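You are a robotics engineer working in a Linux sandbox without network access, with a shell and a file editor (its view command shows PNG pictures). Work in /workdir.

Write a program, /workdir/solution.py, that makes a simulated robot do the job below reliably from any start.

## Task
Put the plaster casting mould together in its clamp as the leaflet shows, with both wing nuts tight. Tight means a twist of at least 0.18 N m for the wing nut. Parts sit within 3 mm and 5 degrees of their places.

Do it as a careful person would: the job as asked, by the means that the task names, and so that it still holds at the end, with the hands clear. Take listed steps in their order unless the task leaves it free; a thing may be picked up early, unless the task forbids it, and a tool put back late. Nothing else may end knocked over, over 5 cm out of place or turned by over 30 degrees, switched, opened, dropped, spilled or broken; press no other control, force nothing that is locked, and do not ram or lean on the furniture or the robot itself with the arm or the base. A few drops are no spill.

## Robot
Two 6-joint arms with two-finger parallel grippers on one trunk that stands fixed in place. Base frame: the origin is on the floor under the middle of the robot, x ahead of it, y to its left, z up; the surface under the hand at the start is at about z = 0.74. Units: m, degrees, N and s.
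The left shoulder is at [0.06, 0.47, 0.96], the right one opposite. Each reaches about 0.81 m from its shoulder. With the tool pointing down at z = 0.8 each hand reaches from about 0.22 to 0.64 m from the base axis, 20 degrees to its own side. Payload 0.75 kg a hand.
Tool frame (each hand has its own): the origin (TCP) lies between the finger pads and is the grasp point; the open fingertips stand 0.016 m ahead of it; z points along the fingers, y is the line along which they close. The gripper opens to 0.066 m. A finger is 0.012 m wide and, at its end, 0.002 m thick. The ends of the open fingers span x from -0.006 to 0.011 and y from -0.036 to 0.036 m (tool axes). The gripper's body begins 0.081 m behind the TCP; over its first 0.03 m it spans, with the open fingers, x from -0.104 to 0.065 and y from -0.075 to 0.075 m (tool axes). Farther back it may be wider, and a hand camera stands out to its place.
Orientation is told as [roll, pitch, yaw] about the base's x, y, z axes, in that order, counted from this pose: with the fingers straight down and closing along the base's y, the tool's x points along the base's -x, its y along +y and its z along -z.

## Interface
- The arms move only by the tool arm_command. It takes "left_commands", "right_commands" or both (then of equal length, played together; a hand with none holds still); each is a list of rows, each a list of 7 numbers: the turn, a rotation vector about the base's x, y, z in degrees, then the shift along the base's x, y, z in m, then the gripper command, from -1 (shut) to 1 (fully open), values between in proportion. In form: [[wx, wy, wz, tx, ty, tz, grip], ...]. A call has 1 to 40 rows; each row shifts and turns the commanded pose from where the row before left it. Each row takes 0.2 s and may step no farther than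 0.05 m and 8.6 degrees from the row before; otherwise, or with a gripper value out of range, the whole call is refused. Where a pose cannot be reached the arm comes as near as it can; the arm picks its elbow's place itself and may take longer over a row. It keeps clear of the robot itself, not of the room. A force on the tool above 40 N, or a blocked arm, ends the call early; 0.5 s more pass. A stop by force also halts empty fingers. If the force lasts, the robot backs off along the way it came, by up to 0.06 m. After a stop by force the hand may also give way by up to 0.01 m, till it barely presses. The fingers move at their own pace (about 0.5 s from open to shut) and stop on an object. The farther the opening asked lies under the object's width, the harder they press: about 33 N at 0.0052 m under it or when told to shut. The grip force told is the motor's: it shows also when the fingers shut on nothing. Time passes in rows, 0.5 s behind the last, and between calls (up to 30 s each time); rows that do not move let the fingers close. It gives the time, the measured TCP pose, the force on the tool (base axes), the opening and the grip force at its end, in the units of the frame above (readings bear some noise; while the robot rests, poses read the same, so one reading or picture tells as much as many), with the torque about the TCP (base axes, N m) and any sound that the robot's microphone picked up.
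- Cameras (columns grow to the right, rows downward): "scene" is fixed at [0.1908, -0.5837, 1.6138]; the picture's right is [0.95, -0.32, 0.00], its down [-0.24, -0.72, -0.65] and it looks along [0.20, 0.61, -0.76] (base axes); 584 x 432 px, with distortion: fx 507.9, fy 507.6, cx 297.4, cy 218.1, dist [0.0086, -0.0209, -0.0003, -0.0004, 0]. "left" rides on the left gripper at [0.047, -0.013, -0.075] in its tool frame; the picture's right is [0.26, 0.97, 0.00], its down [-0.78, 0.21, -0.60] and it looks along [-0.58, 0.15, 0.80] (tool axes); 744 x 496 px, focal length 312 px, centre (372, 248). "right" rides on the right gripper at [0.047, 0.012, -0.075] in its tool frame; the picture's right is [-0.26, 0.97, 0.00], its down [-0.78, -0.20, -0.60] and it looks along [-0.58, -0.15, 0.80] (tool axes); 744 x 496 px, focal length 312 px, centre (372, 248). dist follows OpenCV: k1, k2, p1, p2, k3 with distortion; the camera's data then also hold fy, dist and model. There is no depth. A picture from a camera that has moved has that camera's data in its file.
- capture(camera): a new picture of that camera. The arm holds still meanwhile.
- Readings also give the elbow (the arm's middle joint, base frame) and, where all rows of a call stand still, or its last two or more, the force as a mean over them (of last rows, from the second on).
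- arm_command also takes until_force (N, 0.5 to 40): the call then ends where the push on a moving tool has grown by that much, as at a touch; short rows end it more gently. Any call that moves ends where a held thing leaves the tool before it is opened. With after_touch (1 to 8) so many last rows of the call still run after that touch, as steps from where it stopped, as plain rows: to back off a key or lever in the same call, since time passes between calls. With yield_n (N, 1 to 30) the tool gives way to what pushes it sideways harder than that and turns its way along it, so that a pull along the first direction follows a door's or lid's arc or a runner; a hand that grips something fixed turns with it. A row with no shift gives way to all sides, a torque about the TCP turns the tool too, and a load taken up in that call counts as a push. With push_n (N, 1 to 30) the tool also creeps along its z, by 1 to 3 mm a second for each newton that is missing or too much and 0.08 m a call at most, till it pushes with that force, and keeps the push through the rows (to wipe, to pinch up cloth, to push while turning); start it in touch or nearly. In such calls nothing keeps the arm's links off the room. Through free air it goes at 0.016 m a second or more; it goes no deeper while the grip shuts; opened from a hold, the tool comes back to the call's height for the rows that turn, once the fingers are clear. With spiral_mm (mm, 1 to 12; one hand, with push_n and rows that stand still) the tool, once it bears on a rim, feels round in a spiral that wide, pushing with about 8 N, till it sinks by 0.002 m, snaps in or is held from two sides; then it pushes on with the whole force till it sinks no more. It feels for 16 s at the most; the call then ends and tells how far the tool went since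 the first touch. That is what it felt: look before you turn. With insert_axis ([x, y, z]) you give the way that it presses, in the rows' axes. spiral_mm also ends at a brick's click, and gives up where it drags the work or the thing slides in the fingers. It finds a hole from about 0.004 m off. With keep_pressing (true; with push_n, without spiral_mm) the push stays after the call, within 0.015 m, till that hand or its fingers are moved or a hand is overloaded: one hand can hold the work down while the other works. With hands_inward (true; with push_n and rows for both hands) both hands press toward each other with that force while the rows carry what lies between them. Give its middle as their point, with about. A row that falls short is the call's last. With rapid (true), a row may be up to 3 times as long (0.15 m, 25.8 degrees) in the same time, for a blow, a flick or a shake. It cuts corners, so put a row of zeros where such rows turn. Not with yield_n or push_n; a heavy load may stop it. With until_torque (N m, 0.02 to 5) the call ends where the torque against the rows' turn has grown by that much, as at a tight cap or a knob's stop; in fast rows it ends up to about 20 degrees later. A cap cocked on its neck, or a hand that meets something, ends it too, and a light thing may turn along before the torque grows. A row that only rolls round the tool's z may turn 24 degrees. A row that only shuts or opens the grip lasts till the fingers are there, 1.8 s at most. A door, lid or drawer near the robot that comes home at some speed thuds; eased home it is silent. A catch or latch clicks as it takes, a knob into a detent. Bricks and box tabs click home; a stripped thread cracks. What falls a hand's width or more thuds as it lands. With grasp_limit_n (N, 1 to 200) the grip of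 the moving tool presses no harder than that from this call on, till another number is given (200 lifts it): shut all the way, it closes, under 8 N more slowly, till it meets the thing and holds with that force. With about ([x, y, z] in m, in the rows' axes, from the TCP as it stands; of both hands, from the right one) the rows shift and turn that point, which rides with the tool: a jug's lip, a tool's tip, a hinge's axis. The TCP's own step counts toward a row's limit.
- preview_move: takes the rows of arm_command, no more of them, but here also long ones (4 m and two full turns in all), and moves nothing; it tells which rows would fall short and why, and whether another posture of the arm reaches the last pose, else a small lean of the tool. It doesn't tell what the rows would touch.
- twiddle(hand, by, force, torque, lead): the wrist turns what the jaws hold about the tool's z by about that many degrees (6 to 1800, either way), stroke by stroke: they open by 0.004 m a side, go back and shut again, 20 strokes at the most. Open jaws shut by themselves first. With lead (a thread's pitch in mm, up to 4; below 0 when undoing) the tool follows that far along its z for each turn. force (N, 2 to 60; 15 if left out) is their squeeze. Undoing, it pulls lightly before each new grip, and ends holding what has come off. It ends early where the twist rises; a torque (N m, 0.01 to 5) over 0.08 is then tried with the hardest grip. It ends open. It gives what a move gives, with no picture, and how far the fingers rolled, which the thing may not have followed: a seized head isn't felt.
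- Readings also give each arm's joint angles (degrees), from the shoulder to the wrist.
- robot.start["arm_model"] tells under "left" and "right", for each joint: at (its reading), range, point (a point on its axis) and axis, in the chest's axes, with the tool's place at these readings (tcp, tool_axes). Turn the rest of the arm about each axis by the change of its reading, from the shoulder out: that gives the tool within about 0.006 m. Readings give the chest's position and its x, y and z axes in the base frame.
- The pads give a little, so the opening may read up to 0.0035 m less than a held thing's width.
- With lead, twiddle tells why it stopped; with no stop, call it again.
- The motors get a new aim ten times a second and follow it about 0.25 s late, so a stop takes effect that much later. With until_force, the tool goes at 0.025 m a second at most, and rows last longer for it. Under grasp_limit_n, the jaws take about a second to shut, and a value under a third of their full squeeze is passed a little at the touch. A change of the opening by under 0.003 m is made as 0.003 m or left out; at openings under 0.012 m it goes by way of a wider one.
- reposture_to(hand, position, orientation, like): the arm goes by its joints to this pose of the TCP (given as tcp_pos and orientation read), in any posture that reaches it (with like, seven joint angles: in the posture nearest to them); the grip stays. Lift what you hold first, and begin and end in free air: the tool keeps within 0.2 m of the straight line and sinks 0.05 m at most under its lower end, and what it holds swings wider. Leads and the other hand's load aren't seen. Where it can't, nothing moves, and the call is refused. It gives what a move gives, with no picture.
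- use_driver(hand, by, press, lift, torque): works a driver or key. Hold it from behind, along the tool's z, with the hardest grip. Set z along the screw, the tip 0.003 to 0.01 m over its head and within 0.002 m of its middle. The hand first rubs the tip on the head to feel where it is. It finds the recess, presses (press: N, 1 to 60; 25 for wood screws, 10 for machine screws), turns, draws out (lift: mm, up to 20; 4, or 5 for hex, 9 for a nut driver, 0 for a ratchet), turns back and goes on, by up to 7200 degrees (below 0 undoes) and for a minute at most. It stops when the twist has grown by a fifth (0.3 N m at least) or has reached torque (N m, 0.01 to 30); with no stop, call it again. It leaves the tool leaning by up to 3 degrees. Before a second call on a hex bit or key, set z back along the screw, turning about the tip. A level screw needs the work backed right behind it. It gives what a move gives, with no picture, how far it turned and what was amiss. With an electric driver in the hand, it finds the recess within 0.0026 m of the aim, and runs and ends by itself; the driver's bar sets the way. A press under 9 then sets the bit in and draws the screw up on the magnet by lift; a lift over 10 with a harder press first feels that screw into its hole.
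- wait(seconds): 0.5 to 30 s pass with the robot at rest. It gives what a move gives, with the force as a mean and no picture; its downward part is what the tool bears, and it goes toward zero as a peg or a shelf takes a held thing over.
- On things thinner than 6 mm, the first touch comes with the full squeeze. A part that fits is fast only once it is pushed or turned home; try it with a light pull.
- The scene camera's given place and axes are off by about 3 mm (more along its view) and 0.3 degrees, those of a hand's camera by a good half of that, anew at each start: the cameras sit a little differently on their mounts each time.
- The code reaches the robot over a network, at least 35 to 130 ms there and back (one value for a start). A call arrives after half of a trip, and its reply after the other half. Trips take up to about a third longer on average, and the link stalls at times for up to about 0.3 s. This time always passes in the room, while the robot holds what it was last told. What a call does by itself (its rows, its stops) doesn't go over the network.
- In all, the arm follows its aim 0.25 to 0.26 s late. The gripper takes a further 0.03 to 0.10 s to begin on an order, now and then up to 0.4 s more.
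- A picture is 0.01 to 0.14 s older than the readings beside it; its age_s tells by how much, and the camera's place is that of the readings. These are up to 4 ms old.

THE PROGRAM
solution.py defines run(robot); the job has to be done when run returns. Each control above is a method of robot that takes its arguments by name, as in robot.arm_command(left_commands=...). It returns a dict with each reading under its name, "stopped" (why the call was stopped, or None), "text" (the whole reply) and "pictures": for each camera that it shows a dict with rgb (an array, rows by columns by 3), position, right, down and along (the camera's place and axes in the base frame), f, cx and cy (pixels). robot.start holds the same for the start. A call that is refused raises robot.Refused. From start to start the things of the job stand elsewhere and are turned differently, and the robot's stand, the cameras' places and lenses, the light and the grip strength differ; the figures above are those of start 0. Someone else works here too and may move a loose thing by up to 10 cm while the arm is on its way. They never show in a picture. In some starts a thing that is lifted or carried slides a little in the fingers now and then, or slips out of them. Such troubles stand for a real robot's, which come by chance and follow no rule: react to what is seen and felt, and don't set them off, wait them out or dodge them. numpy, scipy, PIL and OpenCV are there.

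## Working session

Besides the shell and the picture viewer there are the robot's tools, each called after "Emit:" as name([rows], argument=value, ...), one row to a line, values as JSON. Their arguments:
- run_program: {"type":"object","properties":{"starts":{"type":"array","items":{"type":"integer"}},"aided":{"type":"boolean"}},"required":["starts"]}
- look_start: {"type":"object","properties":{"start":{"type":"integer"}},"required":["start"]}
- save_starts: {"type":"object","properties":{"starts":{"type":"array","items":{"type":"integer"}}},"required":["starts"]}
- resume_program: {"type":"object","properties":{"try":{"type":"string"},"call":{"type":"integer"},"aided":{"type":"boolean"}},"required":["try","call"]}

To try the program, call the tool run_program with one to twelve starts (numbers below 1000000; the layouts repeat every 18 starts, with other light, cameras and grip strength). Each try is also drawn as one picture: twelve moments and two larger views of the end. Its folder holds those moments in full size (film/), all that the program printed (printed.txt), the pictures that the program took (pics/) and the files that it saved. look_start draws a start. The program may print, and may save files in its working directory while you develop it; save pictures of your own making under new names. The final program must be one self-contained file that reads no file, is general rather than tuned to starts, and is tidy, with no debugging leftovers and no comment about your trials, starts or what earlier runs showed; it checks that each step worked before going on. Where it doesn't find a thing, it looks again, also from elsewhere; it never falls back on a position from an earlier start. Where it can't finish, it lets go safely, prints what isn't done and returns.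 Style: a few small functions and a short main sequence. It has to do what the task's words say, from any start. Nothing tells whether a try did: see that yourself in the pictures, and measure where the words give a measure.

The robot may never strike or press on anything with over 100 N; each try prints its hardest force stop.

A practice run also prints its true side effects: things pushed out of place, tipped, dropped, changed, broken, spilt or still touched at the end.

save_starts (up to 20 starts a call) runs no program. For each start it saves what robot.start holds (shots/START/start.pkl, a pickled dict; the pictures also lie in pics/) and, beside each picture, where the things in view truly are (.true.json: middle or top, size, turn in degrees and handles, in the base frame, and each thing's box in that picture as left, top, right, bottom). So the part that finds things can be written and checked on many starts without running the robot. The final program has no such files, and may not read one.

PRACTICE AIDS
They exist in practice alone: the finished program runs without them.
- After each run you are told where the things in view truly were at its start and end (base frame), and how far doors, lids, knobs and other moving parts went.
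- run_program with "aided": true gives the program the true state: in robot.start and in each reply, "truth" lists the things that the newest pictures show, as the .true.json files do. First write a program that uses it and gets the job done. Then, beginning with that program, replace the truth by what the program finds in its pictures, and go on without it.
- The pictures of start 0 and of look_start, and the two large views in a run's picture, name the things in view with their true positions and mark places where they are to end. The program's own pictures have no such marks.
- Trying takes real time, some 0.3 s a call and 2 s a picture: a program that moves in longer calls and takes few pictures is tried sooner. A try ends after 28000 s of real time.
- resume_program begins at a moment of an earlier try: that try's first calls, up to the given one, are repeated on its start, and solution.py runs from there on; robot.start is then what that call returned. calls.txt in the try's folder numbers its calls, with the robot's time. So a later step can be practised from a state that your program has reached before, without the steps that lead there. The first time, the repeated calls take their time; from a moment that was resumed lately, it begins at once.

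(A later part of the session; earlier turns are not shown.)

View /workdir/runs/061_start95/film.png

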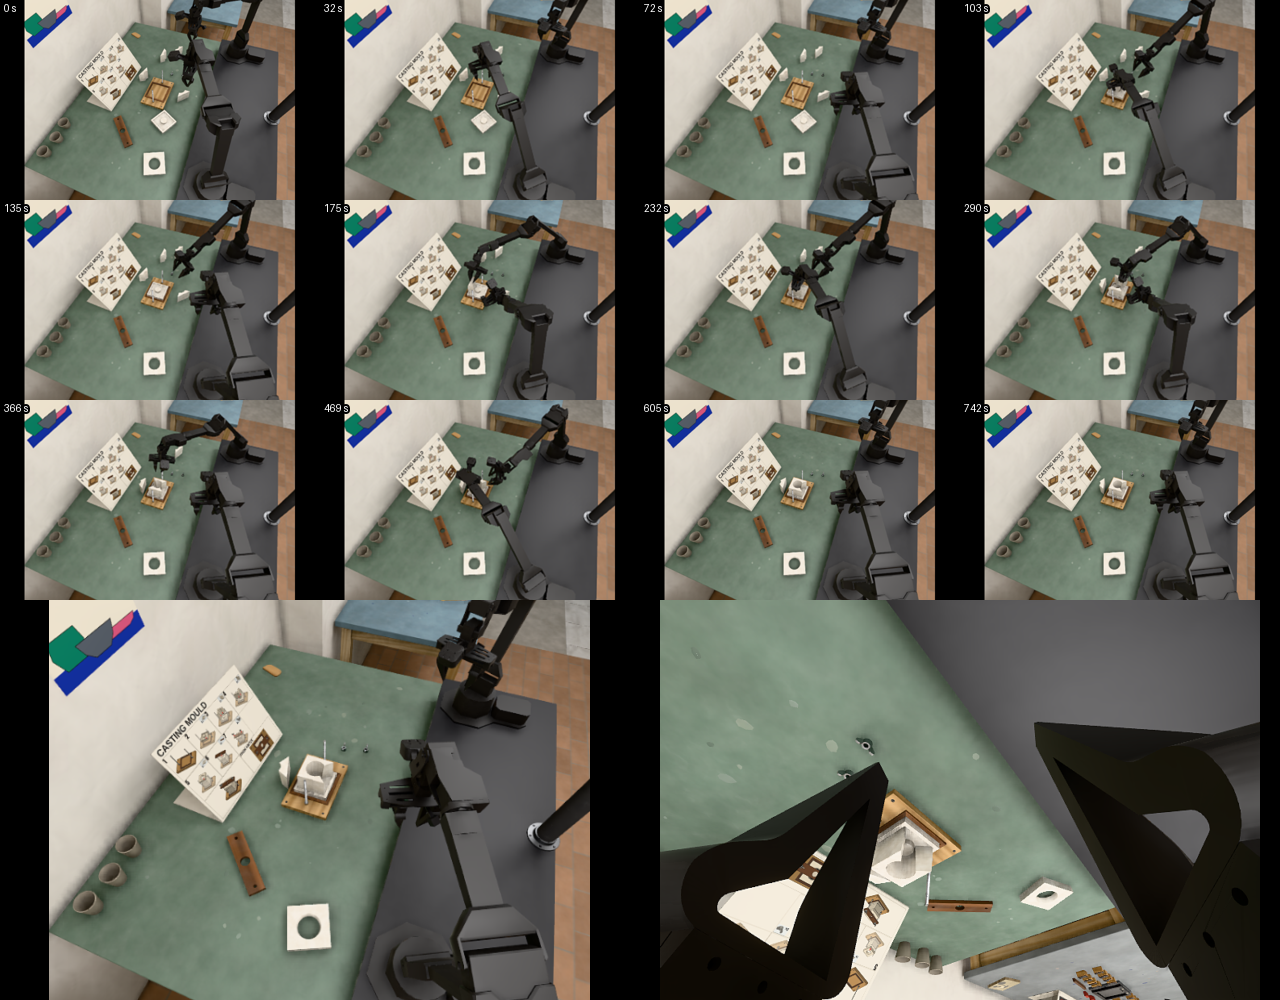

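```bash
cd /workdir; ls; wc -l src/*.py; cat build.py; cat src/p1_shapes.py
```

```text
base.py
build.py
dev
mont.py
old
pics
runs
shots
solution.py
src
start0
survey.py
topview.py
  215 src/p1_shapes.py
  489 src/p2_vision.py
  205 src/p3_arm.py
  186 src/p4_cell.py
  169 src/p5_plan.py
  273 src/p6_handle.py
  150 src/p6z_tipped.py
  111 src/p7_nuts.py
   29 src/p8_main.py
 1827 total
import sys,glob
parts=[open(f).read() for f in sorted(glob.glob('/workdir/src/p*.py'))]
RESUME="""
def run(robot):
    c=start_cell(robot,'/workdir/runs/%s/mark_%s.pkl',%s)
    for a in c.arms:
        a.read(robot.start); a.command=a.linkage.q; a.in_step=False
    try:
        try: assemble(c); fasten(c); print('The mould is together.')
        except Trouble as e: print('Stopped:',e)
    except Exception: print(traceback.format_exc())
    mark('end'); say('real %%.0f cpu %%.0f' %% (time.time() - DBG['t0'], time.process_time())); print(' '*2500)
"""
def piece(a):
    if a[0]=='@': r,n=a[1:].split(':'); return RESUME%(r,n,n)
    if '=' in a: return '\n'+a+'\n'
    return open('/workdir/dev/'+a).read()
if len(sys.argv)>1: parts+=[open('/workdir/dev/tail.py').read()]+[piece(a) for a in sys.argv[1:]]
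src=''.join(parts); compile(src,'solution.py','exec'); open('/workdir/solution.py','w').write(src); print(src.count('\n'),'lines')
"""Put the casting mould together in its clamp and tighten both wing nuts.

Models of the parts are fitted to the edges in the pictures. The same fit calibrates the arms,
so every pick and every placing is steered by what the hand's camera has just seen.
Lengths are in mm and angles in degrees; heights count from the table top.
"""
from collections import Counter, namedtuple
from contextlib import suppress
from functools import lru_cache
from itertools import islice, product

import cv2
import numpy as np
from numpy.linalg import inv, norm
from scipy.spatial.transform import Rotation

TABLE_HEIGHT = 740
TABLE, PLASTER, PINE, TEAK, STEEL, SHADE, BLACK, ROOM = range(8)


class Trouble(Exception):
    """A step that could not be done."""


# ---------------------------------------------------------------- poses

def unit(v):
    return v / np.maximum(norm(v, axis=-1, keepdims=True), 1e-12)


def shift(x=0.0, y=0.0, z=0.0):
    T = np.eye(4)
    T[:3, 3] = x, y, z
    return T


def twist(v):
    """The pose for a shift and a rotation vector."""
    T = shift(*v[:3])
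    T[:3, :3] = cv2.Rodrigues(np.radians(v[3:]))[0]
    return T


def untwist(T):
    return np.r_[T[:3, 3], Rotation.from_matrix(T[:3, :3]).as_rotvec(degrees=True)]


def turn(axis, angle):
    return twist(np.eye(6)[3 + "xyz".index(axis)] * angle)


def bearing(v):
    return np.degrees(np.arctan2(v[1], v[0]))


def carry(T, points):
    return points @ T[:3, :3].T + T[:3, 3]


def upright(T):
    """The nearest pose that stands on the table."""
    return shift(*T[:2, 3]) @ turn("z", bearing([T[0, 0] + T[1, 1], T[1, 0] - T[0, 1]]))


def lever(points):
    """How points move under a small twist about the origin."""
    swing = np.radians(np.cross(np.eye(3), points[..., None, :])).swapaxes(-1, -2)
    return np.concatenate([np.broadcast_to(np.eye(3), swing.shape), swing], -1)


def adjoint(T):
    """Takes a small twist in the frame T to one about the origin."""
    R = T[:3, :3]
    return np.block([[R, -lever(T[:3, 3])[:, 3:] @ R], [np.zeros((3, 3)), R]])


DOWN = turn("y", 180)


# ---------------------------------------------------------------- shapes

class Block:
    """A convex solid between two polygons, less its holes."""

    def __init__(self, low, high, stuff=None, holes=()):
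        self.low, self.high = low, high = np.array(low, float), np.array(high, float)
        self.stuff, self.holes = stuff, holes
        caps = [np.cross(p, np.roll(p, -1, 0)).sum(0) for p in (low, high)]
        normals = unit(np.vstack([np.cross(np.roll(low, -1, 0) - low, high - low), *caps]))
        on = np.vstack([low, low[0], high[0]])
        self.normals = normals * np.sign(((on - (low + high).mean(0) / 2) * normals).sum(1))[:, None]
        self.offsets = (self.normals * on).sum(1)

    def gap(self, points):
        """Roughly how far points lie outside the solid."""
        outside = (points @ self.normals.T - self.offsets).max(-1)
        return np.max([outside] + [-hole.gap(points) for hole in self.holes], 0)

    def span(self, origin, rays, grow=0.0):
        """Where rays enter and leave the solid, and the normals there."""
        slope = rays @ self.normals.T
        slope[np.abs(slope) < 1e-9] = 1e-9
        t = (self.offsets + grow - self.normals @ origin) / slope
        enter, leave = np.where(slope < 0, t, -1e4), np.where(slope > 0, t, 1e4)
        return enter.max(1), leave.min(1), self.normals[enter.argmax(1)], self.normals[leave.argmin(1)]

    def edges(self, step):
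        """Rows of point, direction and, on a curved wall, the normals on either side."""
        k = len(self.low)
        pair = np.c_[self.normals[:k], np.roll(self.normals[:k], 1, 0)]
        curved = (pair[:, :3] * pair[:, 3:]).sum(1, keepdims=True) > 0.9
        start = np.vstack([self.low, self.high, self.low])
        along = np.vstack([np.roll(self.low, -1, 0), np.roll(self.high, -1, 0), self.high]) - start
        counts = np.maximum(1, np.round(norm(along, axis=1) / step)).astype(int)
        i = np.repeat(np.arange(3 * k), counts)
        share = np.concatenate([(np.arange(n) + 0.5) / n for n in counts])[:, None]
        return np.c_[start[i] + share * along[i], unit(along)[i], np.vstack([0 * pair, 0 * pair, pair * curved])[i]]


class Shape:
    """Blocks, with points along their edges. A block of no material only marks room to keep out of."""

    def __init__(self, *blocks, step=3.0):
        self.blocks, self.step = blocks, step
        rows = [(b, np.vstack([c.edges(step) for c in (b, *b.holes)])) for b in blocks if b.stuff is not None]
        self.edges = np.vstack([e[b.gap(e[:, :3]) < 0.03] for b, e in rows])
        self.points = self.edges[:, :3]
        self.centre = (self.points.min(0) + self.points.max(0)) / 2
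        self.radius = norm(self.points - self.centre, axis=1).max() + step
        (x0, y0, z0), (x1, y1, _) = self.points.min(0), self.points.max(0)
        self.sole = np.array(rect(x0, x1, y0, y1, z0))

    def gap(self, points):
        points = points[norm(points - self.centre, axis=1) < self.radius + 30]
        return min(block.gap(points).min(initial=30) for block in self.blocks)


def clearance(shape, T, other, other_T):
    """Roughly the least distance between two shapes, up to 30 mm."""
    if norm(carry(T, shape.centre) - carry(other_T, other.centre)) > shape.radius + other.radius + 30:
        return 30
    between = inv(T) @ other_T
    return min(shape.gap(carry(between, other.points)), other.gap(carry(inv(between), shape.points)))


def rect(x0, x1, y0, y1, z):
    return [[x1, y0, z], [x1, y1, z], [x0, y1, z], [x0, y0, z]]


def box(x0, x1, y0, y1, z0, z1, stuff=BLACK, holes=()):
    return Block(rect(x0, x1, y0, y1, z0), rect(x0, x1, y0, y1, z1), stuff, holes)


def square(a, b, z0, z1, stuff=None, holes=()):
    return Block(rect(-a, a, -a, a, z0), rect(-b, b, -b, b, z1), stuff, holes)


def cone(r0, r1, z0, z1, stuff=None, holes=(), x=0, y=0, n=32):
    a = np.arange(n) * 2 * np.pi / n
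    low, high = (np.c_[x + r * np.cos(a), y + r * np.sin(a), np.full(n, z)] for r, z in ((r0, z0), (r1, z1)))
    return Block(low, high, stuff, holes)


def mitred(inner, outer, z):
    return [(outer, outer, z), (-outer, outer, z), (-inner, inner, z), (inner, inner, z)]


BOARD_TOP, FOOT_FLOOR, SIDE_HEIGHT, RECESS, COLLAR_HEIGHT, BAR_HEIGHT = 18, 14, 70, 6, 22, 12
ROD_Y, ROD_TOP = 85, 145
CAVITY = cone(22, 31, 0, SIDE_HEIGHT)
WING = np.array([(9.8, 1), (14.4, 5.4), (19.6, 11.5), (19.4, 16.3), (18.5, 18.4), (15.8, 20.3), (10.8, 18.6), (7.1, 10.7)])
SHAPES = {
    "clamp": Shape(
        box(-78, 78, -115.2, 115.2, 0, 16.7, PINE),
        Block(rect(-78, 78, -115.2, 115.2, 16.7), rect(-76.7, 76.7, -113.9, 113.9, BOARD_TOP), PINE),
        square(67.7, 67.7, BOARD_TOP, 23.5, TEAK, [square(57, 57, BOARD_TOP, 22), square(57, 58.7, 22, 23.5)]),
        *[cone(3.6, 3.6, 24.8, ROD_TOP - 0.5, STEEL, y=y, n=24) for y in (ROD_Y, -ROD_Y)],
        *[cone(7.3, 7.3, BOARD_TOP, 24.8, STEEL, y=y, n=6) for y in (ROD_Y, -ROD_Y)], step=4),
    "leaflet": Shape(
        Block(rect(0, 2, -210, 210, 0), rect(148, 150, -210, 210, 257), PLASTER),
        Block(rect(0, 200, -210, 210, 0), rect(148, 200, -210, 210, 257)), step=10),
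    "foot": Shape(
        square(56, 56, 0, 19.8, PLASTER, [square(45.5, 45.5, FOOT_FLOOR, 18), square(45.5, 47.5, 18, 19.8)]),
        cone(20.8, 20.8, FOOT_FLOOR, 27, PLASTER), cone(20.8, 19, 27, 29, PLASTER)),
    "side": Shape(
        Block(mitred(15.56, 44.8, 0), mitred(21.83, 44.8, 68.9), PLASTER, [CAVITY]),
        Block(mitred(21.83, 44.8, 68.9), mitred(21.93, 43.8, SIDE_HEIGHT), PLASTER, [CAVITY])),
    "collar": Shape(square(56, 56, 0, COLLAR_HEIGHT, PLASTER, [
        square(47.5, 45.5, 0, 2), square(45.5, 45.5, 2, RECESS), cone(30, 34, RECESS, COLLAR_HEIGHT)])),
    "bar": Shape(box(-24.9, 24.9, -103, 103, 0, BAR_HEIGHT, TEAK, [
        cone(14.9, 14.9, 0, BAR_HEIGHT), *[cone(4.6, 4.6, 0, BAR_HEIGHT, y=y, n=16) for y in (ROD_Y, -ROD_Y)]])),
    "nut": Shape(
        cone(9.6, 7.6, 0, 10.6, SHADE, [cone(4.4, 4.4, 0, 10.6, n=16)], n=24),
        *[Block(*(np.c_[np.full(len(WING), x), s * WING[:, 0], WING[:, 1]] for x in (-1.8, 1.8)), SHADE)
          for s in (1, -1)], step=2),
}
TABLE_AND_TRUNK = [(Shape(box(-500, 1500, -1500, 1500, -50, 0, TABLE), box(-500, 178, -1500, 1500, 0, 140), step=1000), np.eye(4))]
FOREARM_SHAPE = Shape(box(0, 190, -22, 22, -15, 15), box(190, 320, -38, 38, -22, 22), step=8)
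FINGER = [(16.4, -1.6, 8.3, 0.2, 1.7), (-30, -17.7, 17.6, 4.5, 22), (-75, -29, 26.6, 8.7, 27)]


@lru_cache(None)
def fingers(width):
    """Both fingers in the tool's frame, from the tips back."""
    outlines = [[rect(x0, x1, s * (width / 2 + inner), s * (width / 2 + outer), z)
                 for z, x0, x1, inner, outer in FINGER] for s in (1, -1)]
    return Shape(*[Block(a, b, BLACK) for finger in outlines for a, b in zip(finger, finger[1:])])


@lru_cache(None)
def gripper(width, hand):
    """The fingers with the gripper's body, its cameras and the wrist."""
    camera = -12 if hand == "left" else 12
    return Shape(*fingers(width).blocks, box(-30, 25, -76, 76, -105, -75), box(-104, -35, -22, 22, -128, -82),
                 box(25, 62, camera - 11, camera + 11, -100, -66), cone(33, 33, -215, -105, n=8), step=6)
```

```bash
cd /workdir; cat src/p2_vision.py
```

```text
# ---------------------------------------------------------------- what is known, and how well

STATES = 120
FIRM = np.zeros(6)


def tipped(T):
    return T[2, 2] < 0.5


def flat(spread, angle):
    return np.array([spread, spread, 0, 0, 0, angle])


def loose(spread, angle):
    return np.repeat([spread, angle], 3)


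class Belief:
    """One Gaussian over the errors of all frames."""

    def __init__(self):
        self.mean, self.cov, self.used = np.zeros(STATES), np.zeros((STATES, STATES)), 0

    def claim(self):
        self.used += 6
        return slice(self.used - 6, self.used)

    def restart(self, i, doubt):
        self.mean[i] = self.cov[i] = self.cov[:, i] = 0
        self.cov[i, i] = np.diag(np.square(doubt))


class Frame:
    """An uncertain pose, relative to a parent frame or to the table."""

    def __init__(self, belief):
        self.belief, self.i, self.anchor, self.parent = belief, belief.claim(), None, None

    def put(self, pose, doubt, parent=None):
        self.anchor, self.parent = pose, parent
        self.belief.restart(self.i, doubt)
        return self

    def drift(self, doubt, about=np.eye(4)):
        root = adjoint(about) * doubt
        self.belief.cov[self.i, self.i] += root @ root.T

    def rattle(self, play, kept=0.85):
        """Forget a share of what was learnt about a frame that has only so much play."""
        self.belief.mean[self.i] *= kept
        self.belief.cov[self.i] *= kept
        self.belief.cov[:, self.i] *= kept
        self.drift(play * np.sqrt(1 - kept ** 2))

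    def local(self):
        return self.anchor @ twist(self.belief.mean[self.i])

    def pose(self):
        return self.parent.pose() @ self.local() if self.parent else self.local()

    def sway(self):
        """The frame's twist for a change of each state."""
        sway = self.parent.sway() if self.parent else np.zeros((6, STATES))
        sway[:, self.i] += adjoint(self.pose())
        return sway


class Thing(Frame):
    def __init__(self, belief, kind):
        super().__init__(belief)
        self.kind, self.shape = kind, SHAPES.get(kind)
        self.lost, self.fell, self.score, self.seat, self.origin = True, False, None, None, None
        self.failures = Counter()

    def middle(self):
        return carry(self.pose(), self.shape.centre)

    def nudge(self, spread, angle, perched=False):
        """It may have slid and turned. A tipped nut may lie askew, and so may a part that is perched on another."""
        T = self.pose()
        rise, slope = (9, 10) if perched else (0.1 * angle, angle) if self.kind == "nut" and tipped(T) else (0, 0)
        self.drift(np.array([spread, spread, rise, slope, slope, angle]), inv(T) @ shift(*self.middle()))
        return self

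    def lay(self, T, *doubt):
        return self.put(T, FIRM).nudge(*doubt)

    def lose(self):
        """It has fallen: it is somewhere below, and may have tipped over."""
        self.lay(shift(*(self.middle() - self.shape.centre)[:2]), 20, 20)
        self.lost, self.fell, self.seat = True, True, None


# ---------------------------------------------------------------- pictures

def ramp(x, middle, width):
    return np.clip((x - middle) / width + 0.5, 0, 1)


def classify(rgb):
    """For each pixel, how much it looks like each material; the table sets the white balance."""
    log = np.log(cv2.GaussianBlur(rgb, (0, 0), 0.6) + 8)
    red, blue, light = log[..., 0] - log[..., 1], log[..., 2] - log[..., 1], log[..., 1]
    table = (red + blue < -0.14) & (red < -0.04) & (light > 3.9)
    usual = [np.median(c[table]) for c in (red, blue, light)] if table.mean() > 0.01 else (-0.14, -0.12, 5.0)
    red, blue, light = red - usual[0], blue - usual[1], light - usual[2]
    lit, green = ramp(light, -0.95, 0.4), 1 - ramp(red, 0.07, 0.07)
    wood = ramp(red - blue, 0.26, 0.16) * ramp(red, 0.12, 0.08)
    teak = np.maximum(ramp(red + 0.35 * blue, 0.33, 0.1), ramp(-light, 0.75, 0.3) * ramp(red - blue, 0.55, 0.2))
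    grey = (1 - wood) * (1 - green)
    steel = (1 - wood) * np.maximum((1 - green) * ramp(light, -0.3, 0.3), ramp(light, 0.3, 0.2))
    shade = 1 - ramp(light, -0.3, 0.3)
    return np.dstack([green * lit, grey * ramp(light, -0.5, 0.4), wood * (1 - teak) * lit,
                      wood * teak * ramp(light, -1.6, 0.4), steel, shade, (1 - lit) * (1 - wood),
                      np.full_like(lit, 0.5)]).astype(np.float32)


def camera_pose(picture):
    u, _, v = np.linalg.svd(np.array([picture["right"], picture["down"], picture["along"]]).T)
    T = shift(*(1000 * np.array(picture["position"]) - [0, 0, TABLE_HEIGHT]))
    T[:3, :3] = u @ v
    return T


def sample(image, pixels):
    pixels = pixels.astype(np.float32)
    return cv2.remap(image, pixels[..., 0], pixels[..., 1], cv2.INTER_LINEAR, borderMode=cv2.BORDER_REPLICATE)


def cast(bodies, origin, rays):
    """What each ray meets first: its distance, normal, material and body."""
    n = len(rays)
    depth = -origin[2] / np.minimum(rays[:, 2], -0.05)
    normal, who = np.tile([0.0, 0.0, 1.0], (n, 1)), np.full(n, -1)
    stuff = np.where(np.abs(origin[0] + rays[:, 0] * depth - 600) < 380, TABLE, ROOM)
    for k, (shape, T) in enumerate(bodies):
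        start, local = carry(inv(T), origin), rays @ T[:3, :3]
        near = np.flatnonzero(norm(np.cross(shape.centre - start, local), axis=1) < shape.radius)
        for block in (b for b in shape.blocks if len(near) and b.stuff is not None):
            enter, leave, facing, _ = block.span(start, local[near])
            hit = (0 < enter) & (enter < np.minimum(leave, depth[near]))
            i, enter, leave, facing = near[hit], enter[hit], leave[hit], facing[hit]
            spans = [hole.span(start, local[i], 0.02) for hole in block.holes]
            for into, out, _, wall in spans + spans[-2::-1]:
                through = (into <= enter) & (enter < out)
                enter[through], facing[through] = out[through], -wall[through]
            hit = enter < np.minimum(leave, depth[i])
            i = i[hit]
            depth[i], normal[i], stuff[i], who[i] = enter[hit], facing[hit] @ T[:3, :3].T, block.stuff, k
    stuff[(stuff == SHADE) & (normal[:, 2] > 0.7)] = STEEL
    return depth, normal, stuff, who


class View:
    """A picture with its camera and the things that may show in it."""

    def __init__(self, picture, camera, things):
        self.camera, self.things, self.leads = camera, things, []
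        self.rgb = picture["rgb"].astype(np.float32)
        self.stuff = stuff = classify(self.rgb)
        self.blurred = lru_cache(5)(lambda blur: cv2.GaussianBlur(stuff, (0, 0), blur / 2.5))
        self.size = np.array(self.rgb.shape[1::-1])
        self.focal = np.array([picture["f"], picture.get("fy", picture["f"])])
        self.centre, self.dist = np.array([picture["cx"], picture["cy"]]), picture.get("dist", np.zeros(5))

    def known(self):
        return [thing for thing in self.things if thing.anchor is not None]

    def bodies(self):
        return [(thing.shape, thing.pose()) for thing in self.known()]

    def project(self, points):
        local = carry(inv(self.camera.pose()), points)
        xy = local[..., :2] / np.maximum(local[..., 2:], 1)
        r2 = np.minimum((xy * xy).sum(-1, keepdims=True), 1.5)
        return self.centre + self.focal * xy * (1 + self.dist[0] * r2 + self.dist[1] * r2 * r2)

    def rays(self, pixels):
        return unit(np.c_[(pixels - self.centre) / self.focal, np.ones(len(pixels))]) @ self.camera.pose()[:3, :3].T

    def contains(self, pixels):
        return ((pixels > 3) & (pixels < self.size - 4)).all(-1)

    def at(self, pixels):
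        x, y = np.moveaxis(np.clip(pixels.round().astype(int), 0, self.size - 1), -1, 0)
        return y, x


class Outline:
    """The edges of a thing that a view should show, with the materials on either side."""

    def __init__(self, view, thing, most=400):
        T, eye = thing.pose(), view.camera.pose()[:3, 3]
        edges = thing.shape.edges
        local = edges[:, :3] - carry(inv(T), eye)
        edges = edges[(edges[:, 6:9] * local).sum(1) * (edges[:, 9:] * local).sum(1) <= 0]
        edges = edges[view.contains(view.project(carry(T, edges[:, :3])))]
        stride = 1 + len(edges) // (3 * most)
        edges = edges[::stride]
        points, along = carry(T, edges[:, :3]), edges[:, 3:6] @ T[:3, :3].T
        distance, rays = norm(points - eye, axis=1), unit(points - eye)
        across, pixel = unit(np.cross(along, rays)), 1 / view.focal[0]
        beside = unit(rays + np.stack([-across, across]) * pixel)
        met = cast(view.bodies(), eye, beside.reshape(-1, 3))
        depth, normal, stuff, who = (m.reshape(2, len(points), *m.shape[1:]) for m in met)
        off = ((eye + beside * depth[..., None] - points) * normal).sum(-1)
        slack, curved = 2 + 6 * pixel * distance, edges[:, 6:].any(1)
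        on = (np.abs(off) < 0.1 + (0.3 + 3 * curved) * pixel * distance) & (np.abs(depth - distance) < slack * (1 + 2 * curved))
        crease = on.all(0) & (((normal[1] - normal[0]) * across).sum(1) < 0)
        step = ((normal[0] * normal[1]).sum(1) < 0.85) | (np.abs(depth[0] - depth[1]) > 2 + slack)
        shows = ((on & (who == view.known().index(thing))).any(0) & (on | (depth > distance)).all(0)
                 & ((stuff[0] != stuff[1]) | (step & ~crease & (stuff[0] != BLACK))))
        self.view, self.thing, self.points, self.sides = view, thing, points[shows], stuff[:, shows]
        self.lengths = stride * thing.shape.step * norm(np.cross(along, rays), axis=1)[shows]
        self.rise = (normal[1, :, 2] - normal[0, :, 2])[shows]
        self.pixels = view.project(self.points)
        self.motion = np.stack([view.project(self.points + e / 100) - self.pixels for e in np.eye(3)], -1) * 100
        tangent, outward = (np.einsum("nij,nj->ni", self.motion, v[shows]) for v in (along, across))
        self.normals = unit(outward - unit(tangent) * (unit(tangent) * outward).sum(1, keepdims=True))
        self.contour = (self.sides[0] != self.sides[1]) & (self.sides != ROOM).all(0)

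    def jacobian(self):
        return self.motion @ lever(self.points) @ (self.thing.sway() - self.view.camera.sway())

    def match(self, reach):
        """How far along its normal each edge really lies, and how sure that is."""
        if not len(self.points):
            return np.zeros(0), np.zeros(0)
        t = np.arange(-2 * int(2.5 * reach + 4), 2 * int(2.5 * reach + 4) + 1) / 2
        line = self.pixels[:, None] + self.normals[:, None] * t[:, None]
        tangent = (self.normals[:, ::-1] * [1, -1])[:, None]
        colour = sum(sample(self.view.rgb, line + s * tangent) for s in (-1.2, 0, 1.2)) / 3
        change = np.roll(colour, -2, 1) - np.roll(colour, 2, 1)
        strength, stuff, k = norm(change, axis=2) / 1.73, sample(self.view.stuff, line), np.arange(len(line))
        sure = strength ** 2 / (strength ** 2 + 64) * (strength + 30) / (strength + 60)
        for side, roll in zip(self.sides, (4, -4)):
            black = stuff[..., BLACK] * ~np.isin(side, (BLACK, SHADE))[:, None]
            sure *= np.roll((0.05 + stuff[k, :, side]) * (1 - 0.9 * black), roll, 1)
        shaded = (self.sides[0] == self.sides[1]) & (np.abs(self.rise) > 0.5) & (self.thing.kind != "side")
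        shaded_wrongly = shaded[:, None] & (change.sum(2) * self.rise[:, None] < 0)
        peak = (strength >= np.roll(strength, 1, 1)) & (strength > np.roll(strength, -1, 1)) & (np.abs(t) < t[-1] - 2)
        sure *= peak * np.where(shaded_wrongly, 0.1, 1)
        j = (sure * np.exp(-0.5 * (t / reach) ** 2)).argmax(1).clip(1, len(t) - 2)
        a, b, c = (strength[k, j + d] for d in (-1, 0, 1))
        return t[j] + np.clip(0.25 * (a - c) / np.minimum(a - 2 * b + c, -1e-6), -0.5, 0.5), sure[k, j]

    def contrast(self, moves, blur):
        """For each trial move of the pixels, how well the contour parts the right materials."""
        stuff = self.view.blurred(blur)
        (a, b), normals = self.sides[:, self.contour], self.normals[self.contour]
        pixels = (self.pixels + moves)[:, self.contour]
        before, behind = self.view.at(pixels - blur * normals), self.view.at(pixels + blur * normals)
        right, wrong = (stuff[(*before, i)] * stuff[(*behind, j)] for i, j in ((a, b), (b, a)))
        return (right - wrong).sum(1) / (len(a) + 10)


def lock_on(view, thing, cov):
    """Move the states, within the doubt cov, till the thing's contour lies on its picture."""
    random, belief = np.random.default_rng(0), thing.belief
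    values, vectors = np.linalg.eigh(cov)
    root = vectors * np.sqrt(np.maximum(values, 0))
    for _ in range(8):
        outline = Outline(view, thing, 100)
        if outline.contour.sum() < 10:
            return
        jacobian = outline.jacobian()
        spread = np.sqrt(np.square(np.einsum("ni,nij->nj", outline.normals, jacobian) @ root).sum(1).mean())
        if spread < 1.5:
            return
        trials = random.normal(size=(1000, STATES)) @ root.T
        moves = (trials @ jacobian.reshape(-1, STATES).T).reshape(len(trials), -1, 2)
        best = np.argsort(-outline.contrast(moves, int(np.clip(spread / 2, 1, 12))))[:10]
        belief.mean += trials[best].mean(0)
        root = root * 0.55


def refine(view, thing, mean, cov, reaches=(4, 3, 2, 1.5, 1.2)):
    """Fit the states to the thing's edges and to what was believed before; gives the doubt that is left."""
    for reach in reaches:
        outline = Outline(view, thing)
        offset, sure = outline.match(reach)
        weight = sure * (sure > 0.1) / (1 + (offset / (0.6 * reach)) ** 2) ** 2
        weight *= 4 / max(1, weight.sum() / 50)
        slope = np.einsum("ni,nij->nj", outline.normals, outline.jacobian())
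        left = np.linalg.solve(np.eye(STATES) + cov @ slope.T @ (slope * weight[:, None]), cov)
        thing.belief.mean = mean + left @ slope.T @ (weight * (offset + slope @ (thing.belief.mean - mean)))
    return (left + left.T) / 2


def mismatch(view, thing, outline):
    """The share of a thing's picture that shows bare table, or plaster where the table should show through a hole."""
    T, eye = thing.pose(), view.camera.pose()[:3, 3]
    pixels = np.random.default_rng(0).uniform(outline.pixels.min(0), outline.pixels.max(0), (800, 2))
    rays, seen = view.rays(pixels), view.stuff[view.at(pixels)]
    _, _, expected, who = cast(view.bodies(), eye, rays)
    enter, leave, _, _ = thing.shape.blocks[0].span(carry(inv(T), eye), rays @ T[:3, :3])
    inside = (who == view.known().index(thing)) & (expected != SHADE) & (expected != STEEL)
    return (seen[inside, TABLE].sum() + seen[(enter < leave) & (expected == TABLE), PLASTER].sum()) / (inside.sum() + 20)


def borne_out(view, thing):
    """A thing's outline, how well the picture shows each of its edges, and which of them no hand hides."""
    outline = Outline(view, thing)
    dark = np.array([view.stuff[(*view.at(outline.pixels + s * outline.normals), BLACK)] > 0.5 for s in (-3, 3)])
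    offset, sure = outline.match(1.5)
    tolerance = 1 + 0.5 * view.focal[0] / norm(thing.middle() - view.camera.pose()[:3, 3])
    return outline, ramp(sure, 0.15, 0.2) * (np.abs(offset) < tolerance), ~dark.all(0) & ~(dark & (outline.sides == TABLE)).any(0)


def agreement(view, thing, share=0.25, inner=False):
    """From 0 to 1, how well the picture bears out a thing's contour or its inner edges; None if too little shows."""
    outline, shown, clear = borne_out(view, thing)
    for counts in [clear & (outline.contour != inner)] + [clear] * (thing.parent is not None):
        if counts.sum() >= 15 and outline.lengths[counts].sum() >= share * 4 * thing.shape.radius:
            return shown[counts].mean() * np.clip(1.12 - 3 * mismatch(view, thing, outline), 0, 1)
    return None


def evidence(view, thing):
    """The length of a thing's edges that a picture shows, less what speaks against them; it ranks rival poses."""
    outline, shown, clear = borne_out(view, thing)
    if not clear.any():
        return 0
    return outline.lengths[clear] @ (shown[clear] - 0.35) - 10 * thing.shape.radius * mismatch(view, thing, outline)


TRUSTED = 0.5


def fit(view, thing):
    """Move the states so that a thing fits its picture; gives the doubt that would be left."""
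    mean, cov = thing.belief.mean.copy(), thing.belief.cov
    lock_on(view, thing, cov)
    return refine(view, thing, mean, cov)


def measure(view, thing):
    """Learn from a thing's edges, unless they disagree with the picture; gives the agreement."""
    belief = thing.belief
    if agreement(view, thing, share=0.1) is None:
        return None
    mean = belief.mean.copy()
    left = fit(view, thing)
    score = agreement(view, thing)
    if (score or 0) >= TRUSTED:
        belief.cov = left
    else:
        belief.mean = mean
    return score


def measure_from(views, thing, poses, doubt, about=np.eye(4)):
    """Fit a thing afresh from several poses in its parent's frame; gives whether a clearly better fit was found and kept."""
    belief = thing.belief
    mean, cov, now = belief.mean, belief.cov, sum(evidence(view, thing) for view in views)
    fits = [(now + 0.1 * abs(now) + 0.15 * thing.shape.radius, thing.anchor, mean, cov)]
    for T in poses:
        belief.mean, belief.cov = mean.copy(), cov.copy()
        thing.put(T, FIRM, thing.parent).drift(doubt, about)
        for view in views:
            belief.cov = fit(view, thing)
        fits.append((sum(evidence(view, thing) for view in views), thing.anchor, belief.mean, belief.cov))
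    _, thing.anchor, belief.mean, belief.cov = max(fits, key=lambda f: f[0])
    thing.score = max(agreement(view, thing) or 0 for view in views)
    return belief.mean is not mean


WORK_AREA = np.array([(220, -700), (820, 750)])
SYMMETRY = {"clamp": 180, "leaflet": 360, "foot": 90, "side": 360, "collar": 90, "bar": 180, "nut": 180}
NEEDED = {"clamp": 0.55, "leaflet": 0.55, "foot": 0.75, "side": 0.75, "collar": 0.62, "bar": 0.75, "nut": 0.75}
INNER_SLACK = {"foot": 0.15, "collar": 0.45}  # Only their inner edges tell these two apart.
FALLEN = {"side": [shift(z=44.8) @ turn("x", -90), shift(z=-15.5) @ turn("x", 95.1),
                   turn("y", 45) @ turn("x", 90), turn("y", -45) @ turn("x", 90)],
          "nut": [shift(z=11.8) @ turn("y", 120), shift(z=9.4) @ turn("y", 100.7)]}
Lead = namedtuple("Lead", "score kind place")


def unexplained(view, shape, height, perched):
    """Spots at a height where a shape's material shows and no known thing does, with their areas."""
    eye, stuff = view.camera.pose()[:3, 3], shape.blocks[0].stuff
    shows = view.stuff[..., stuff] > 0.5
    if shape is SHAPES["nut"] and not perched:
        _, blobs, stats, _ = cv2.connectedComponentsWithStats(shows.astype(np.uint8))
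        shows &= stats[blobs, cv2.CC_STAT_AREA] < (50 * view.focal[0] / eye[2]) ** 2
    pixels = 2 * np.argwhere(shows[::2, ::2])[:, ::-1]
    rays = view.rays(pixels)
    distance = (height - eye[2]) / np.minimum(rays[:, 2], -0.01)
    spots, areas = eye[:2] + rays[:, :2] * distance[:, None], (2 * distance / view.focal[0]) ** 2
    keep = np.flatnonzero(((spots > WORK_AREA[0]) & (spots < WORK_AREA[1])).all(1))
    _, _, expected, who = cast(view.bodies(), eye, rays[keep])
    keep = keep[(who < 0) | perched & (expected != stuff) & (expected != BLACK)]
    return spots[keep], areas[keep]


def support(view, shape, T):
    """How far a shape at T is from the nearest thing that could bear it."""
    return min(clearance(shape, T, t.shape, t.pose()) for t in view.known() if t.kind != "fingers")


def guesses(view, thing, rest, perched):
    """Likely poses of a thing that rests in a certain way, the best first."""
    shape, eye, centre = thing.shape, view.camera.pose()[:3, 3], carry(rest, thing.shape.centre)
    cell = np.clip(1.2 * shape.radius, 40, 100)
    spots, areas = unexplained(view, shape, centre[2], perched)
    cells, index = np.unique(spots // cell, axis=0, return_inverse=True)
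    middles = (cells[np.bincount(index.ravel(), areas, len(cells)) > 0.04 * cell ** 2] + 0.5) * cell
    middles = [m for m in middles if not perched or support(view, shape, shift(*m - centre[:2]) @ rest) < 25]
    steps = np.linspace(-0.6 * cell, 0.6 * cell, 25)
    grid = np.array([(x, y, 0) for x in steps for y in steps])
    yaws = range(0, 360 if tipped(rest) else SYMMETRY[thing.kind], 10)
    yaws = range(-18, 19, 3) if thing.kind in ("clamp", "leaflet") else yaws
    found = []
    for middle, yaw in product(middles, yaws):
        blur = int(np.clip(0.06 * cell * view.focal[0] / norm(np.r_[middle, 0] - eye), 1, 12))
        T = shift(*middle) @ turn("z", yaw) @ shift(*-centre[:2]) @ rest
        outline = Outline(view, thing.put(T, FIRM), 60)
        scores = outline.contrast(np.einsum("nij,gj->gni", outline.motion, grid), blur)
        found.append((scores.max(), shift(*grid[scores.argmax()]) @ T))
    thing.anchor, kept = None, []
    for score, T in sorted(found, key=lambda f: -f[0]):
        if score > 0.2 and sum(norm(carry(T, shape.centre) - carry(K, shape.centre)) < cell / 3 for K in kept) < 3:
            kept.append(T)
    return kept[:12 if perched else 24]


def try_pose(view, thing, T, perched):
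    """Fit a thing alone, from a guess; gives how well it agrees, and its pose."""
    belief = thing.belief
    for _ in range(1 + perched):
        T = thing.lay(T, 0.1 * thing.shape.radius, 6, perched).pose()
        own = np.zeros((STATES, STATES))
        own[thing.i, thing.i] = belief.cov[thing.i, thing.i]
        mean = belief.mean.copy()
        lock_on(view, thing, own if perched else own / 4)
        refine(view, thing, mean, own, (3, 2, 1.2))
        score, T = agreement(view, thing, share=0.5) or 0, thing.pose()
    if thing.kind in INNER_SLACK:
        score = min(score, (agreement(view, thing, inner=True) or 0) + INNER_SLACK[thing.kind])
    thing.anchor = None
    return score, T


def possible(view, shape, T, perched):
    """Whether a shape can be at T: within the work area, in no other thing, and if it is perched, on one."""
    centre = carry(T, shape.centre)
    if perched and (support(view, shape, T) > 6 or carry(T, shape.points)[:, 2].min() < -6):
        return False
    return (shape is SHAPES["leaflet"] or centre[0] < WORK_AREA[1, 0]) and all(
        clearance(shape, T, other, at) > -3 - 4 * perched and norm(centre - carry(at, other.centre)) > 10 + 8 * (other is shape)
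        for other, at in view.bodies())


def ledges(view):
    """The heights at which a fallen part may be perched: low on the clamp or on another part, or on top of the mould."""
    tops = {round(carry(t.pose(), t.shape.points)[:, 2].max()) for t in view.known() if t.seat and t.kind != "nut"}
    return [12] + [top for top in sorted(tops) if top > max(tops) - 20 and top + 1 not in tops]


def search(view, things):
    """Find lost things of one kind, and note near misses as leads. Those that stay lost keep the place where they were.

    A fallen part may have tipped over or be perched; only a close look can confirm that.
    """
    if not things:
        return
    first, before = things[0], [(t, None if t.anchor is None else t.pose()) for t in things]
    fell, eye = any(thing.fell for thing in things), view.camera.pose()[:3, 3]
    for thing in things:
        thing.put(None, FIRM)
    for perched in [False] + [True] * bool(fell and view.camera.parent):
        rests = [shift(z=z) @ rest for z in (ledges(view) if perched else [0]) * bool(before)
                 for rest in [np.eye(4)] + FALLEN.get(first.kind, []) * fell]
        spare = before[0][0] if before else first
        fits = [try_pose(view, spare, T, perched) for rest in rests for T in guesses(view, spare, rest, perched)]
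        for score, T in sorted(fits, key=lambda f: -f[0]):
            if before and possible(view, first.shape, T, perched):
                place = carry(T, first.shape.centre)
                if score <= NEEDED[first.kind] or (tipped(T) or perched) and norm(place - eye) > 400:
                    view.leads.append(Lead(score, first.kind, place))
                    continue
                before.sort(key=lambda b: 150 if b[1] is None else norm((b[1] - T)[:3, 3]))
                thing = before.pop(0)[0].lay(T, 20, 4, perched)
                thing.lost, thing.score = False, score if first.kind == "leaflet" else measure(view, thing)
    for thing, T in before:
        if T is not None:
            thing.lay(T, 6, 4)
```

```bash
cd /workdir; cat src/p3_arm.py
```

```text
# ---------------------------------------------------------------- the arms

SHOULDER = {"left": np.array([60, 470, 220]), "right": np.array([60, -470, 220])}
SIGNS = {"left": np.array([-1, 1, 1, -1, 1, -1]), "right": np.ones(6)}
LINKS = [(0, 0, 0), (0, 0, 0), (60, 0, 300), (300, 0, 0), (0, 0, 0), (0, 0, 0)]
JOINT_AXES = "zyyxyx"
UPPER_ARM, FOREARM, HAND, REACH = np.hypot(60, 300), 300, 199.7, 603
LIMITS = np.array([(-120, -80, 20, -165, 12, -165), (120, 68, 165, 165, 120, 165)])
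STOPS = np.array([(-175, -104, 18, -174, 5, -174), (175, 69.8, 177, 174, 125.5, 174)])
FRICTION, STIFFNESS = np.array([0.2, 0.6, 0.15, 0, 0, 0]), np.array([26, 85, 67, 11, 27, 3])
WIDEST, TIP = 66, np.array([3.4, 0, 16])
LEVEL = np.array([1, 1, 0.35])


def links(hand, q):
    """The frames of the six joints and of the tool."""
    frames = [shift(*SHOULDER[hand])]
    for link, axis, angle in zip(LINKS, JOINT_AXES, SIGNS[hand] * q - [0, 0, 90, 0, 0, 0]):
        frames.append(frames[-1] @ shift(*link) @ turn(axis, angle))
    return frames[1:] + [frames[-1] @ turn("y", 90) @ shift(z=HAND)]


def wrist(hand, T):
    return T[..., :3, 3] - HAND * T[..., :3, 2] - SHOULDER[hand]


def joints(hand, T):
    """The joint angles for one tool pose or for many."""
    w = wrist(hand, T)
    d = np.minimum(norm(w, axis=-1), UPPER_ARM + FOREARM - 0.5)
    swing, rise = np.arctan2(w[..., 1], w[..., 0]), np.arctan2(w[..., 2], norm(w[..., :2], axis=-1))
    upper, lower = (np.arccos((a * a + d * d - b * b) / (2 * a * d)) for a, b in ((UPPER_ARM, FOREARM), (FOREARM, UPPER_ARM)))
    shoulder, pitch = np.arctan2(300, 60) - rise - upper, lower - rise
    x = np.stack([np.cos(swing) * np.cos(pitch), np.sin(swing) * np.cos(pitch), -np.sin(pitch)], -1)
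    y = np.stack([-np.sin(swing), np.cos(swing), 0 * swing], -1)
    M = np.stack([x, y, np.cross(x, y)], -2) @ T[..., :3, :3]
    angles = [swing, shoulder, pitch + np.pi / 2 - shoulder, np.arctan2(M[..., 1, 2], -M[..., 2, 2]),
              np.arccos(M[..., 0, 2].clip(-1, 1)), np.arctan2(M[..., 0, 1], -M[..., 0, 0])]
    return SIGNS[hand] * np.degrees(np.stack(angles, -1))


def between(A, B, steps):
    """Poses along the straight way from A to B."""
    return [A @ twist(untwist(inv(A) @ B) * (k + 1) / steps) for k in range(steps)]


class Linkage(Frame):
    """Where the joint readings put the tool; its states are the errors of those readings."""

    def __init__(self, belief, hand):
        super().__init__(belief)
        self.hand, self.q = hand, None
        belief.restart(self.i, np.array([1, 1, 2, 2, 2, 2.5]))

    def frames(self):
        return links(self.hand, self.q + self.belief.mean[self.i])

    def pose(self):
        return self.frames()[-1]

    def sway(self):
        sway = np.zeros((6, STATES))
        columns = [adjoint(T)[:, 3 + "xyz".index(axis)] for T, axis in zip(self.frames(), JOINT_AXES)]
        sway[:, self.i] = np.array(columns).T * SIGNS[self.hand]
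        return sway


class Arm:
    """Moves one tool to true poses, making up for friction and for the errors of the readings."""

    def __init__(self, robot, belief, hand):
        self.robot, self.hand, self.load = robot, hand, None
        self.linkage = Linkage(belief, hand)
        self.tool = Frame(belief).put(np.eye(4), FIRM, self.linkage)
        self.fingers = Thing(belief, "fingers").put(np.eye(4), FIRM, self.tool)
        self.read(robot.start)
        self.mount = inv(links(hand, self.linkage.q)[-1]) @ camera_pose(robot.start["pictures"][hand])
        self.camera = Frame(belief).put(self.mount, loose(1.8, 0.2), self.tool)
        self.command, self.heading, self.opening, self.in_step = self.linkage.q, np.zeros(6), WIDEST, False
        self.seen_at = np.zeros(6)

    def read(self, reply):
        T = shift(*(1000 * np.array(reply[self.hand + "_tcp_pos"]) - [0, 0, TABLE_HEIGHT]))
        roll, pitch, yaw = reply[self.hand + "_orientation"]
        self.linkage.q = joints(self.hand, T @ turn("z", yaw) @ turn("y", pitch) @ turn("x", roll) @ DOWN)
        self.width, self.reply = 1000 * reply[self.hand + "_gripper_width"], reply
        self.fingers.shape = fingers(round(self.width, 1))

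    def aim(self, T):
        """The joint readings at which the tool truly is at T."""
        return joints(self.hand, T @ inv(self.tool.local())) - self.linkage.belief.mean[self.linkage.i]

    def true(self, q):
        return links(self.hand, q + self.linkage.belief.mean[self.linkage.i])[-1] @ self.tool.local()

    def reaches(self, T):
        q = self.aim(T)
        return (norm(wrist(self.hand, T), axis=-1) <= REACH + 0.5) & ((q > LIMITS[0]) & (q < LIMITS[1])).all(-1)

    def body(self, T, opening):
        """The hand at T and the forearm behind it, as shapes with their poses."""
        return [(gripper(round(opening), self.hand), T), (FOREARM_SHAPE, links(self.hand, joints(self.hand, T))[2])]

    def viewpoint(self, point, distance, tilt, roll=0, swing=0):
        """The tool pose from which the camera sees a point, clear of the fingers."""
        return (shift(*point) @ turn("z", swing + bearing(point - SHOULDER[self.hand])) @ turn("y", -tilt)
                @ turn("z", roll) @ DOWN @ shift(*-carry(self.mount, distance * unit(np.array([0, -0.4, 1])))))

    def within_reach(self, T):
        """T, drawn level toward the shoulder as far as needed."""
        w = wrist(self.hand, T)
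        excess = max(0, norm(w[:2]) - np.sqrt(max(0, (REACH - 2) ** 2 - w[2] ** 2)))
        return shift(*(-excess * unit(w[:2]))) @ T

    def rows(self, goal, pace):
        """Rows that take the command to the joint angles goal."""
        for count in range(1, 400):
            poses = [links(self.hand, q)[-1] for q in np.linspace(self.command, goal, count + 1)]
            steps = np.array([np.r_[untwist(B @ inv(A))[3:], (B - A)[:3, 3] / 1000] for A, B in zip(poses, poses[1:])])
            roll_only = np.allclose(goal[:5], self.command[:5])
            if (norm(steps[:, :3], axis=1).max() <= pace * (23 if roll_only else 8.4)
                    and norm(steps[:, 3:], axis=1).max() <= pace * 0.048):
                break
        self.command = goal
        return [[*map(float, step), self.opening * 2 / WIDEST - 1] for step in steps]

    def lag(self):
        """The twist from the tool as it is read to the tool as it is commanded."""
        return untwist(inv(links(self.hand, self.linkage.q)[-1]) @ links(self.hand, self.command)[-1])

    def send(self, rows, **options):
        """Play rows; gives whether the arm got through them."""
        for k in range(0, len(rows), 40):
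            self.read(self.robot.arm_command(**{self.hand + "_commands": rows[k:k + 40]}, **options))
            astray = k + 40 >= len(rows) and norm(self.lag() / loose(70, 12)) > 1
            dropped = self.load and self.width < 0.8
            if self.reply["stopped"] or "push_n" in options or astray or dropped:
                self.command, self.heading, self.in_step = self.linkage.q, np.zeros(6), False
                if dropped:
                    thing, self.load = self.load, None
                    thing.lose()
                    raise Trouble(f"the {thing.kind} has slipped out of the hand")
                return False
        return True

    def follow(self, path, pace=0.8):
        """Pass through a list of joint readings; a joint that turns back first takes up its friction."""
        rows, at = [], self.linkage.q
        sag = self.command - at - FRICTION * self.heading
        for q, pace in zip(path, np.broadcast_to(pace, len(path))):
            self.heading = np.where(np.abs(q - at) > 0.08, np.sign(q - at), self.heading)
            rows += self.rows((q + sag + FRICTION * self.heading).clip(*STOPS), pace)
            at = q
        return self.send(rows)

    def slide(self, *goals):
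        """Go straight from pose to pose; a push that the hand exerts is kept."""
        poses = [self.tool.pose(), *goals]
        return self.follow([self.aim(T) for A, B in zip(poses, goals) for T in between(A, B, int(1 + norm((B - A)[:3, 3]) // 8))])

    def miss(self, goal, points):
        """How far points of the tool are from where goal has them; height counts less."""
        return (carry(goal, points) - carry(self.tool.pose(), points)) * LEVEL

    def correct(self, goal, points):
        """One step toward goal; the wrist does the fine part."""
        step = self.aim(goal) - self.linkage.q
        step[:3] *= np.abs(step[:3]) > (0.25, 0.15, 0.4)
        slope = lever(carry(self.tool.pose(), points)) @ self.linkage.sway()[:, self.linkage.i]
        slope = (slope * LEVEL[:, None]).reshape(-1, 6)
        left, own = self.miss(goal, points).ravel() - slope @ step, slope[:, 3:]
        step[3:] += np.linalg.solve(own.T @ own + 0.2 * len(points) * np.eye(3), own.T @ left).clip(-1.5, 1.5)
        self.follow([self.linkage.q + step * [1, 1, 1, 0.75, 0.75, 0.75]])

    def settle(self, goal, points, tolerance):
        """Go straight to a pose and correct till the points are in place; gives whether they came near."""
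        sag = self.lag()
        self.slide(goal)
        for k in range(8):
            miss = norm(self.miss(goal, points), axis=1).max()
            blocked = self.reply["stopped"] or norm((self.lag() - sag) / loose(18, 4.5)) > 1
            if miss < tolerance * (1 + k / 10) or k == 7 or blocked:
                return miss < 2 * tolerance
            self.correct(goal, points)

    def press(self, T, force):
        """Go to a pose at which the fingertips touch something, and on till the soft joints give this force."""
        slope = lever(carry(T, TIP)) @ self.linkage.sway()[:, self.linkage.i]
        self.follow([self.aim(T) + force @ slope / STIFFNESS], 0.1)

    def grip(self, opening):
        self.opening = float(opening)
        self.send(self.rows(self.command, 1) * 2)

    def synchronise(self, anyway=False):
        """In free air, make the robot's commanded pose known again; it jumps at a stop and creeps over many calls."""
        if anyway or not self.in_step:
            with suppress(self.robot.Refused):
                reply = self.robot.reposture_to(
                    hand=self.hand, position=self.reply[self.hand + "_tcp_pos"],
                    orientation=self.reply[self.hand + "_orientation"], like=self.reply[self.hand + "_joint angles"])
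                self.command, self.heading, self.in_step = self.linkage.q, np.zeros(6), True
                self.read(reply)
```

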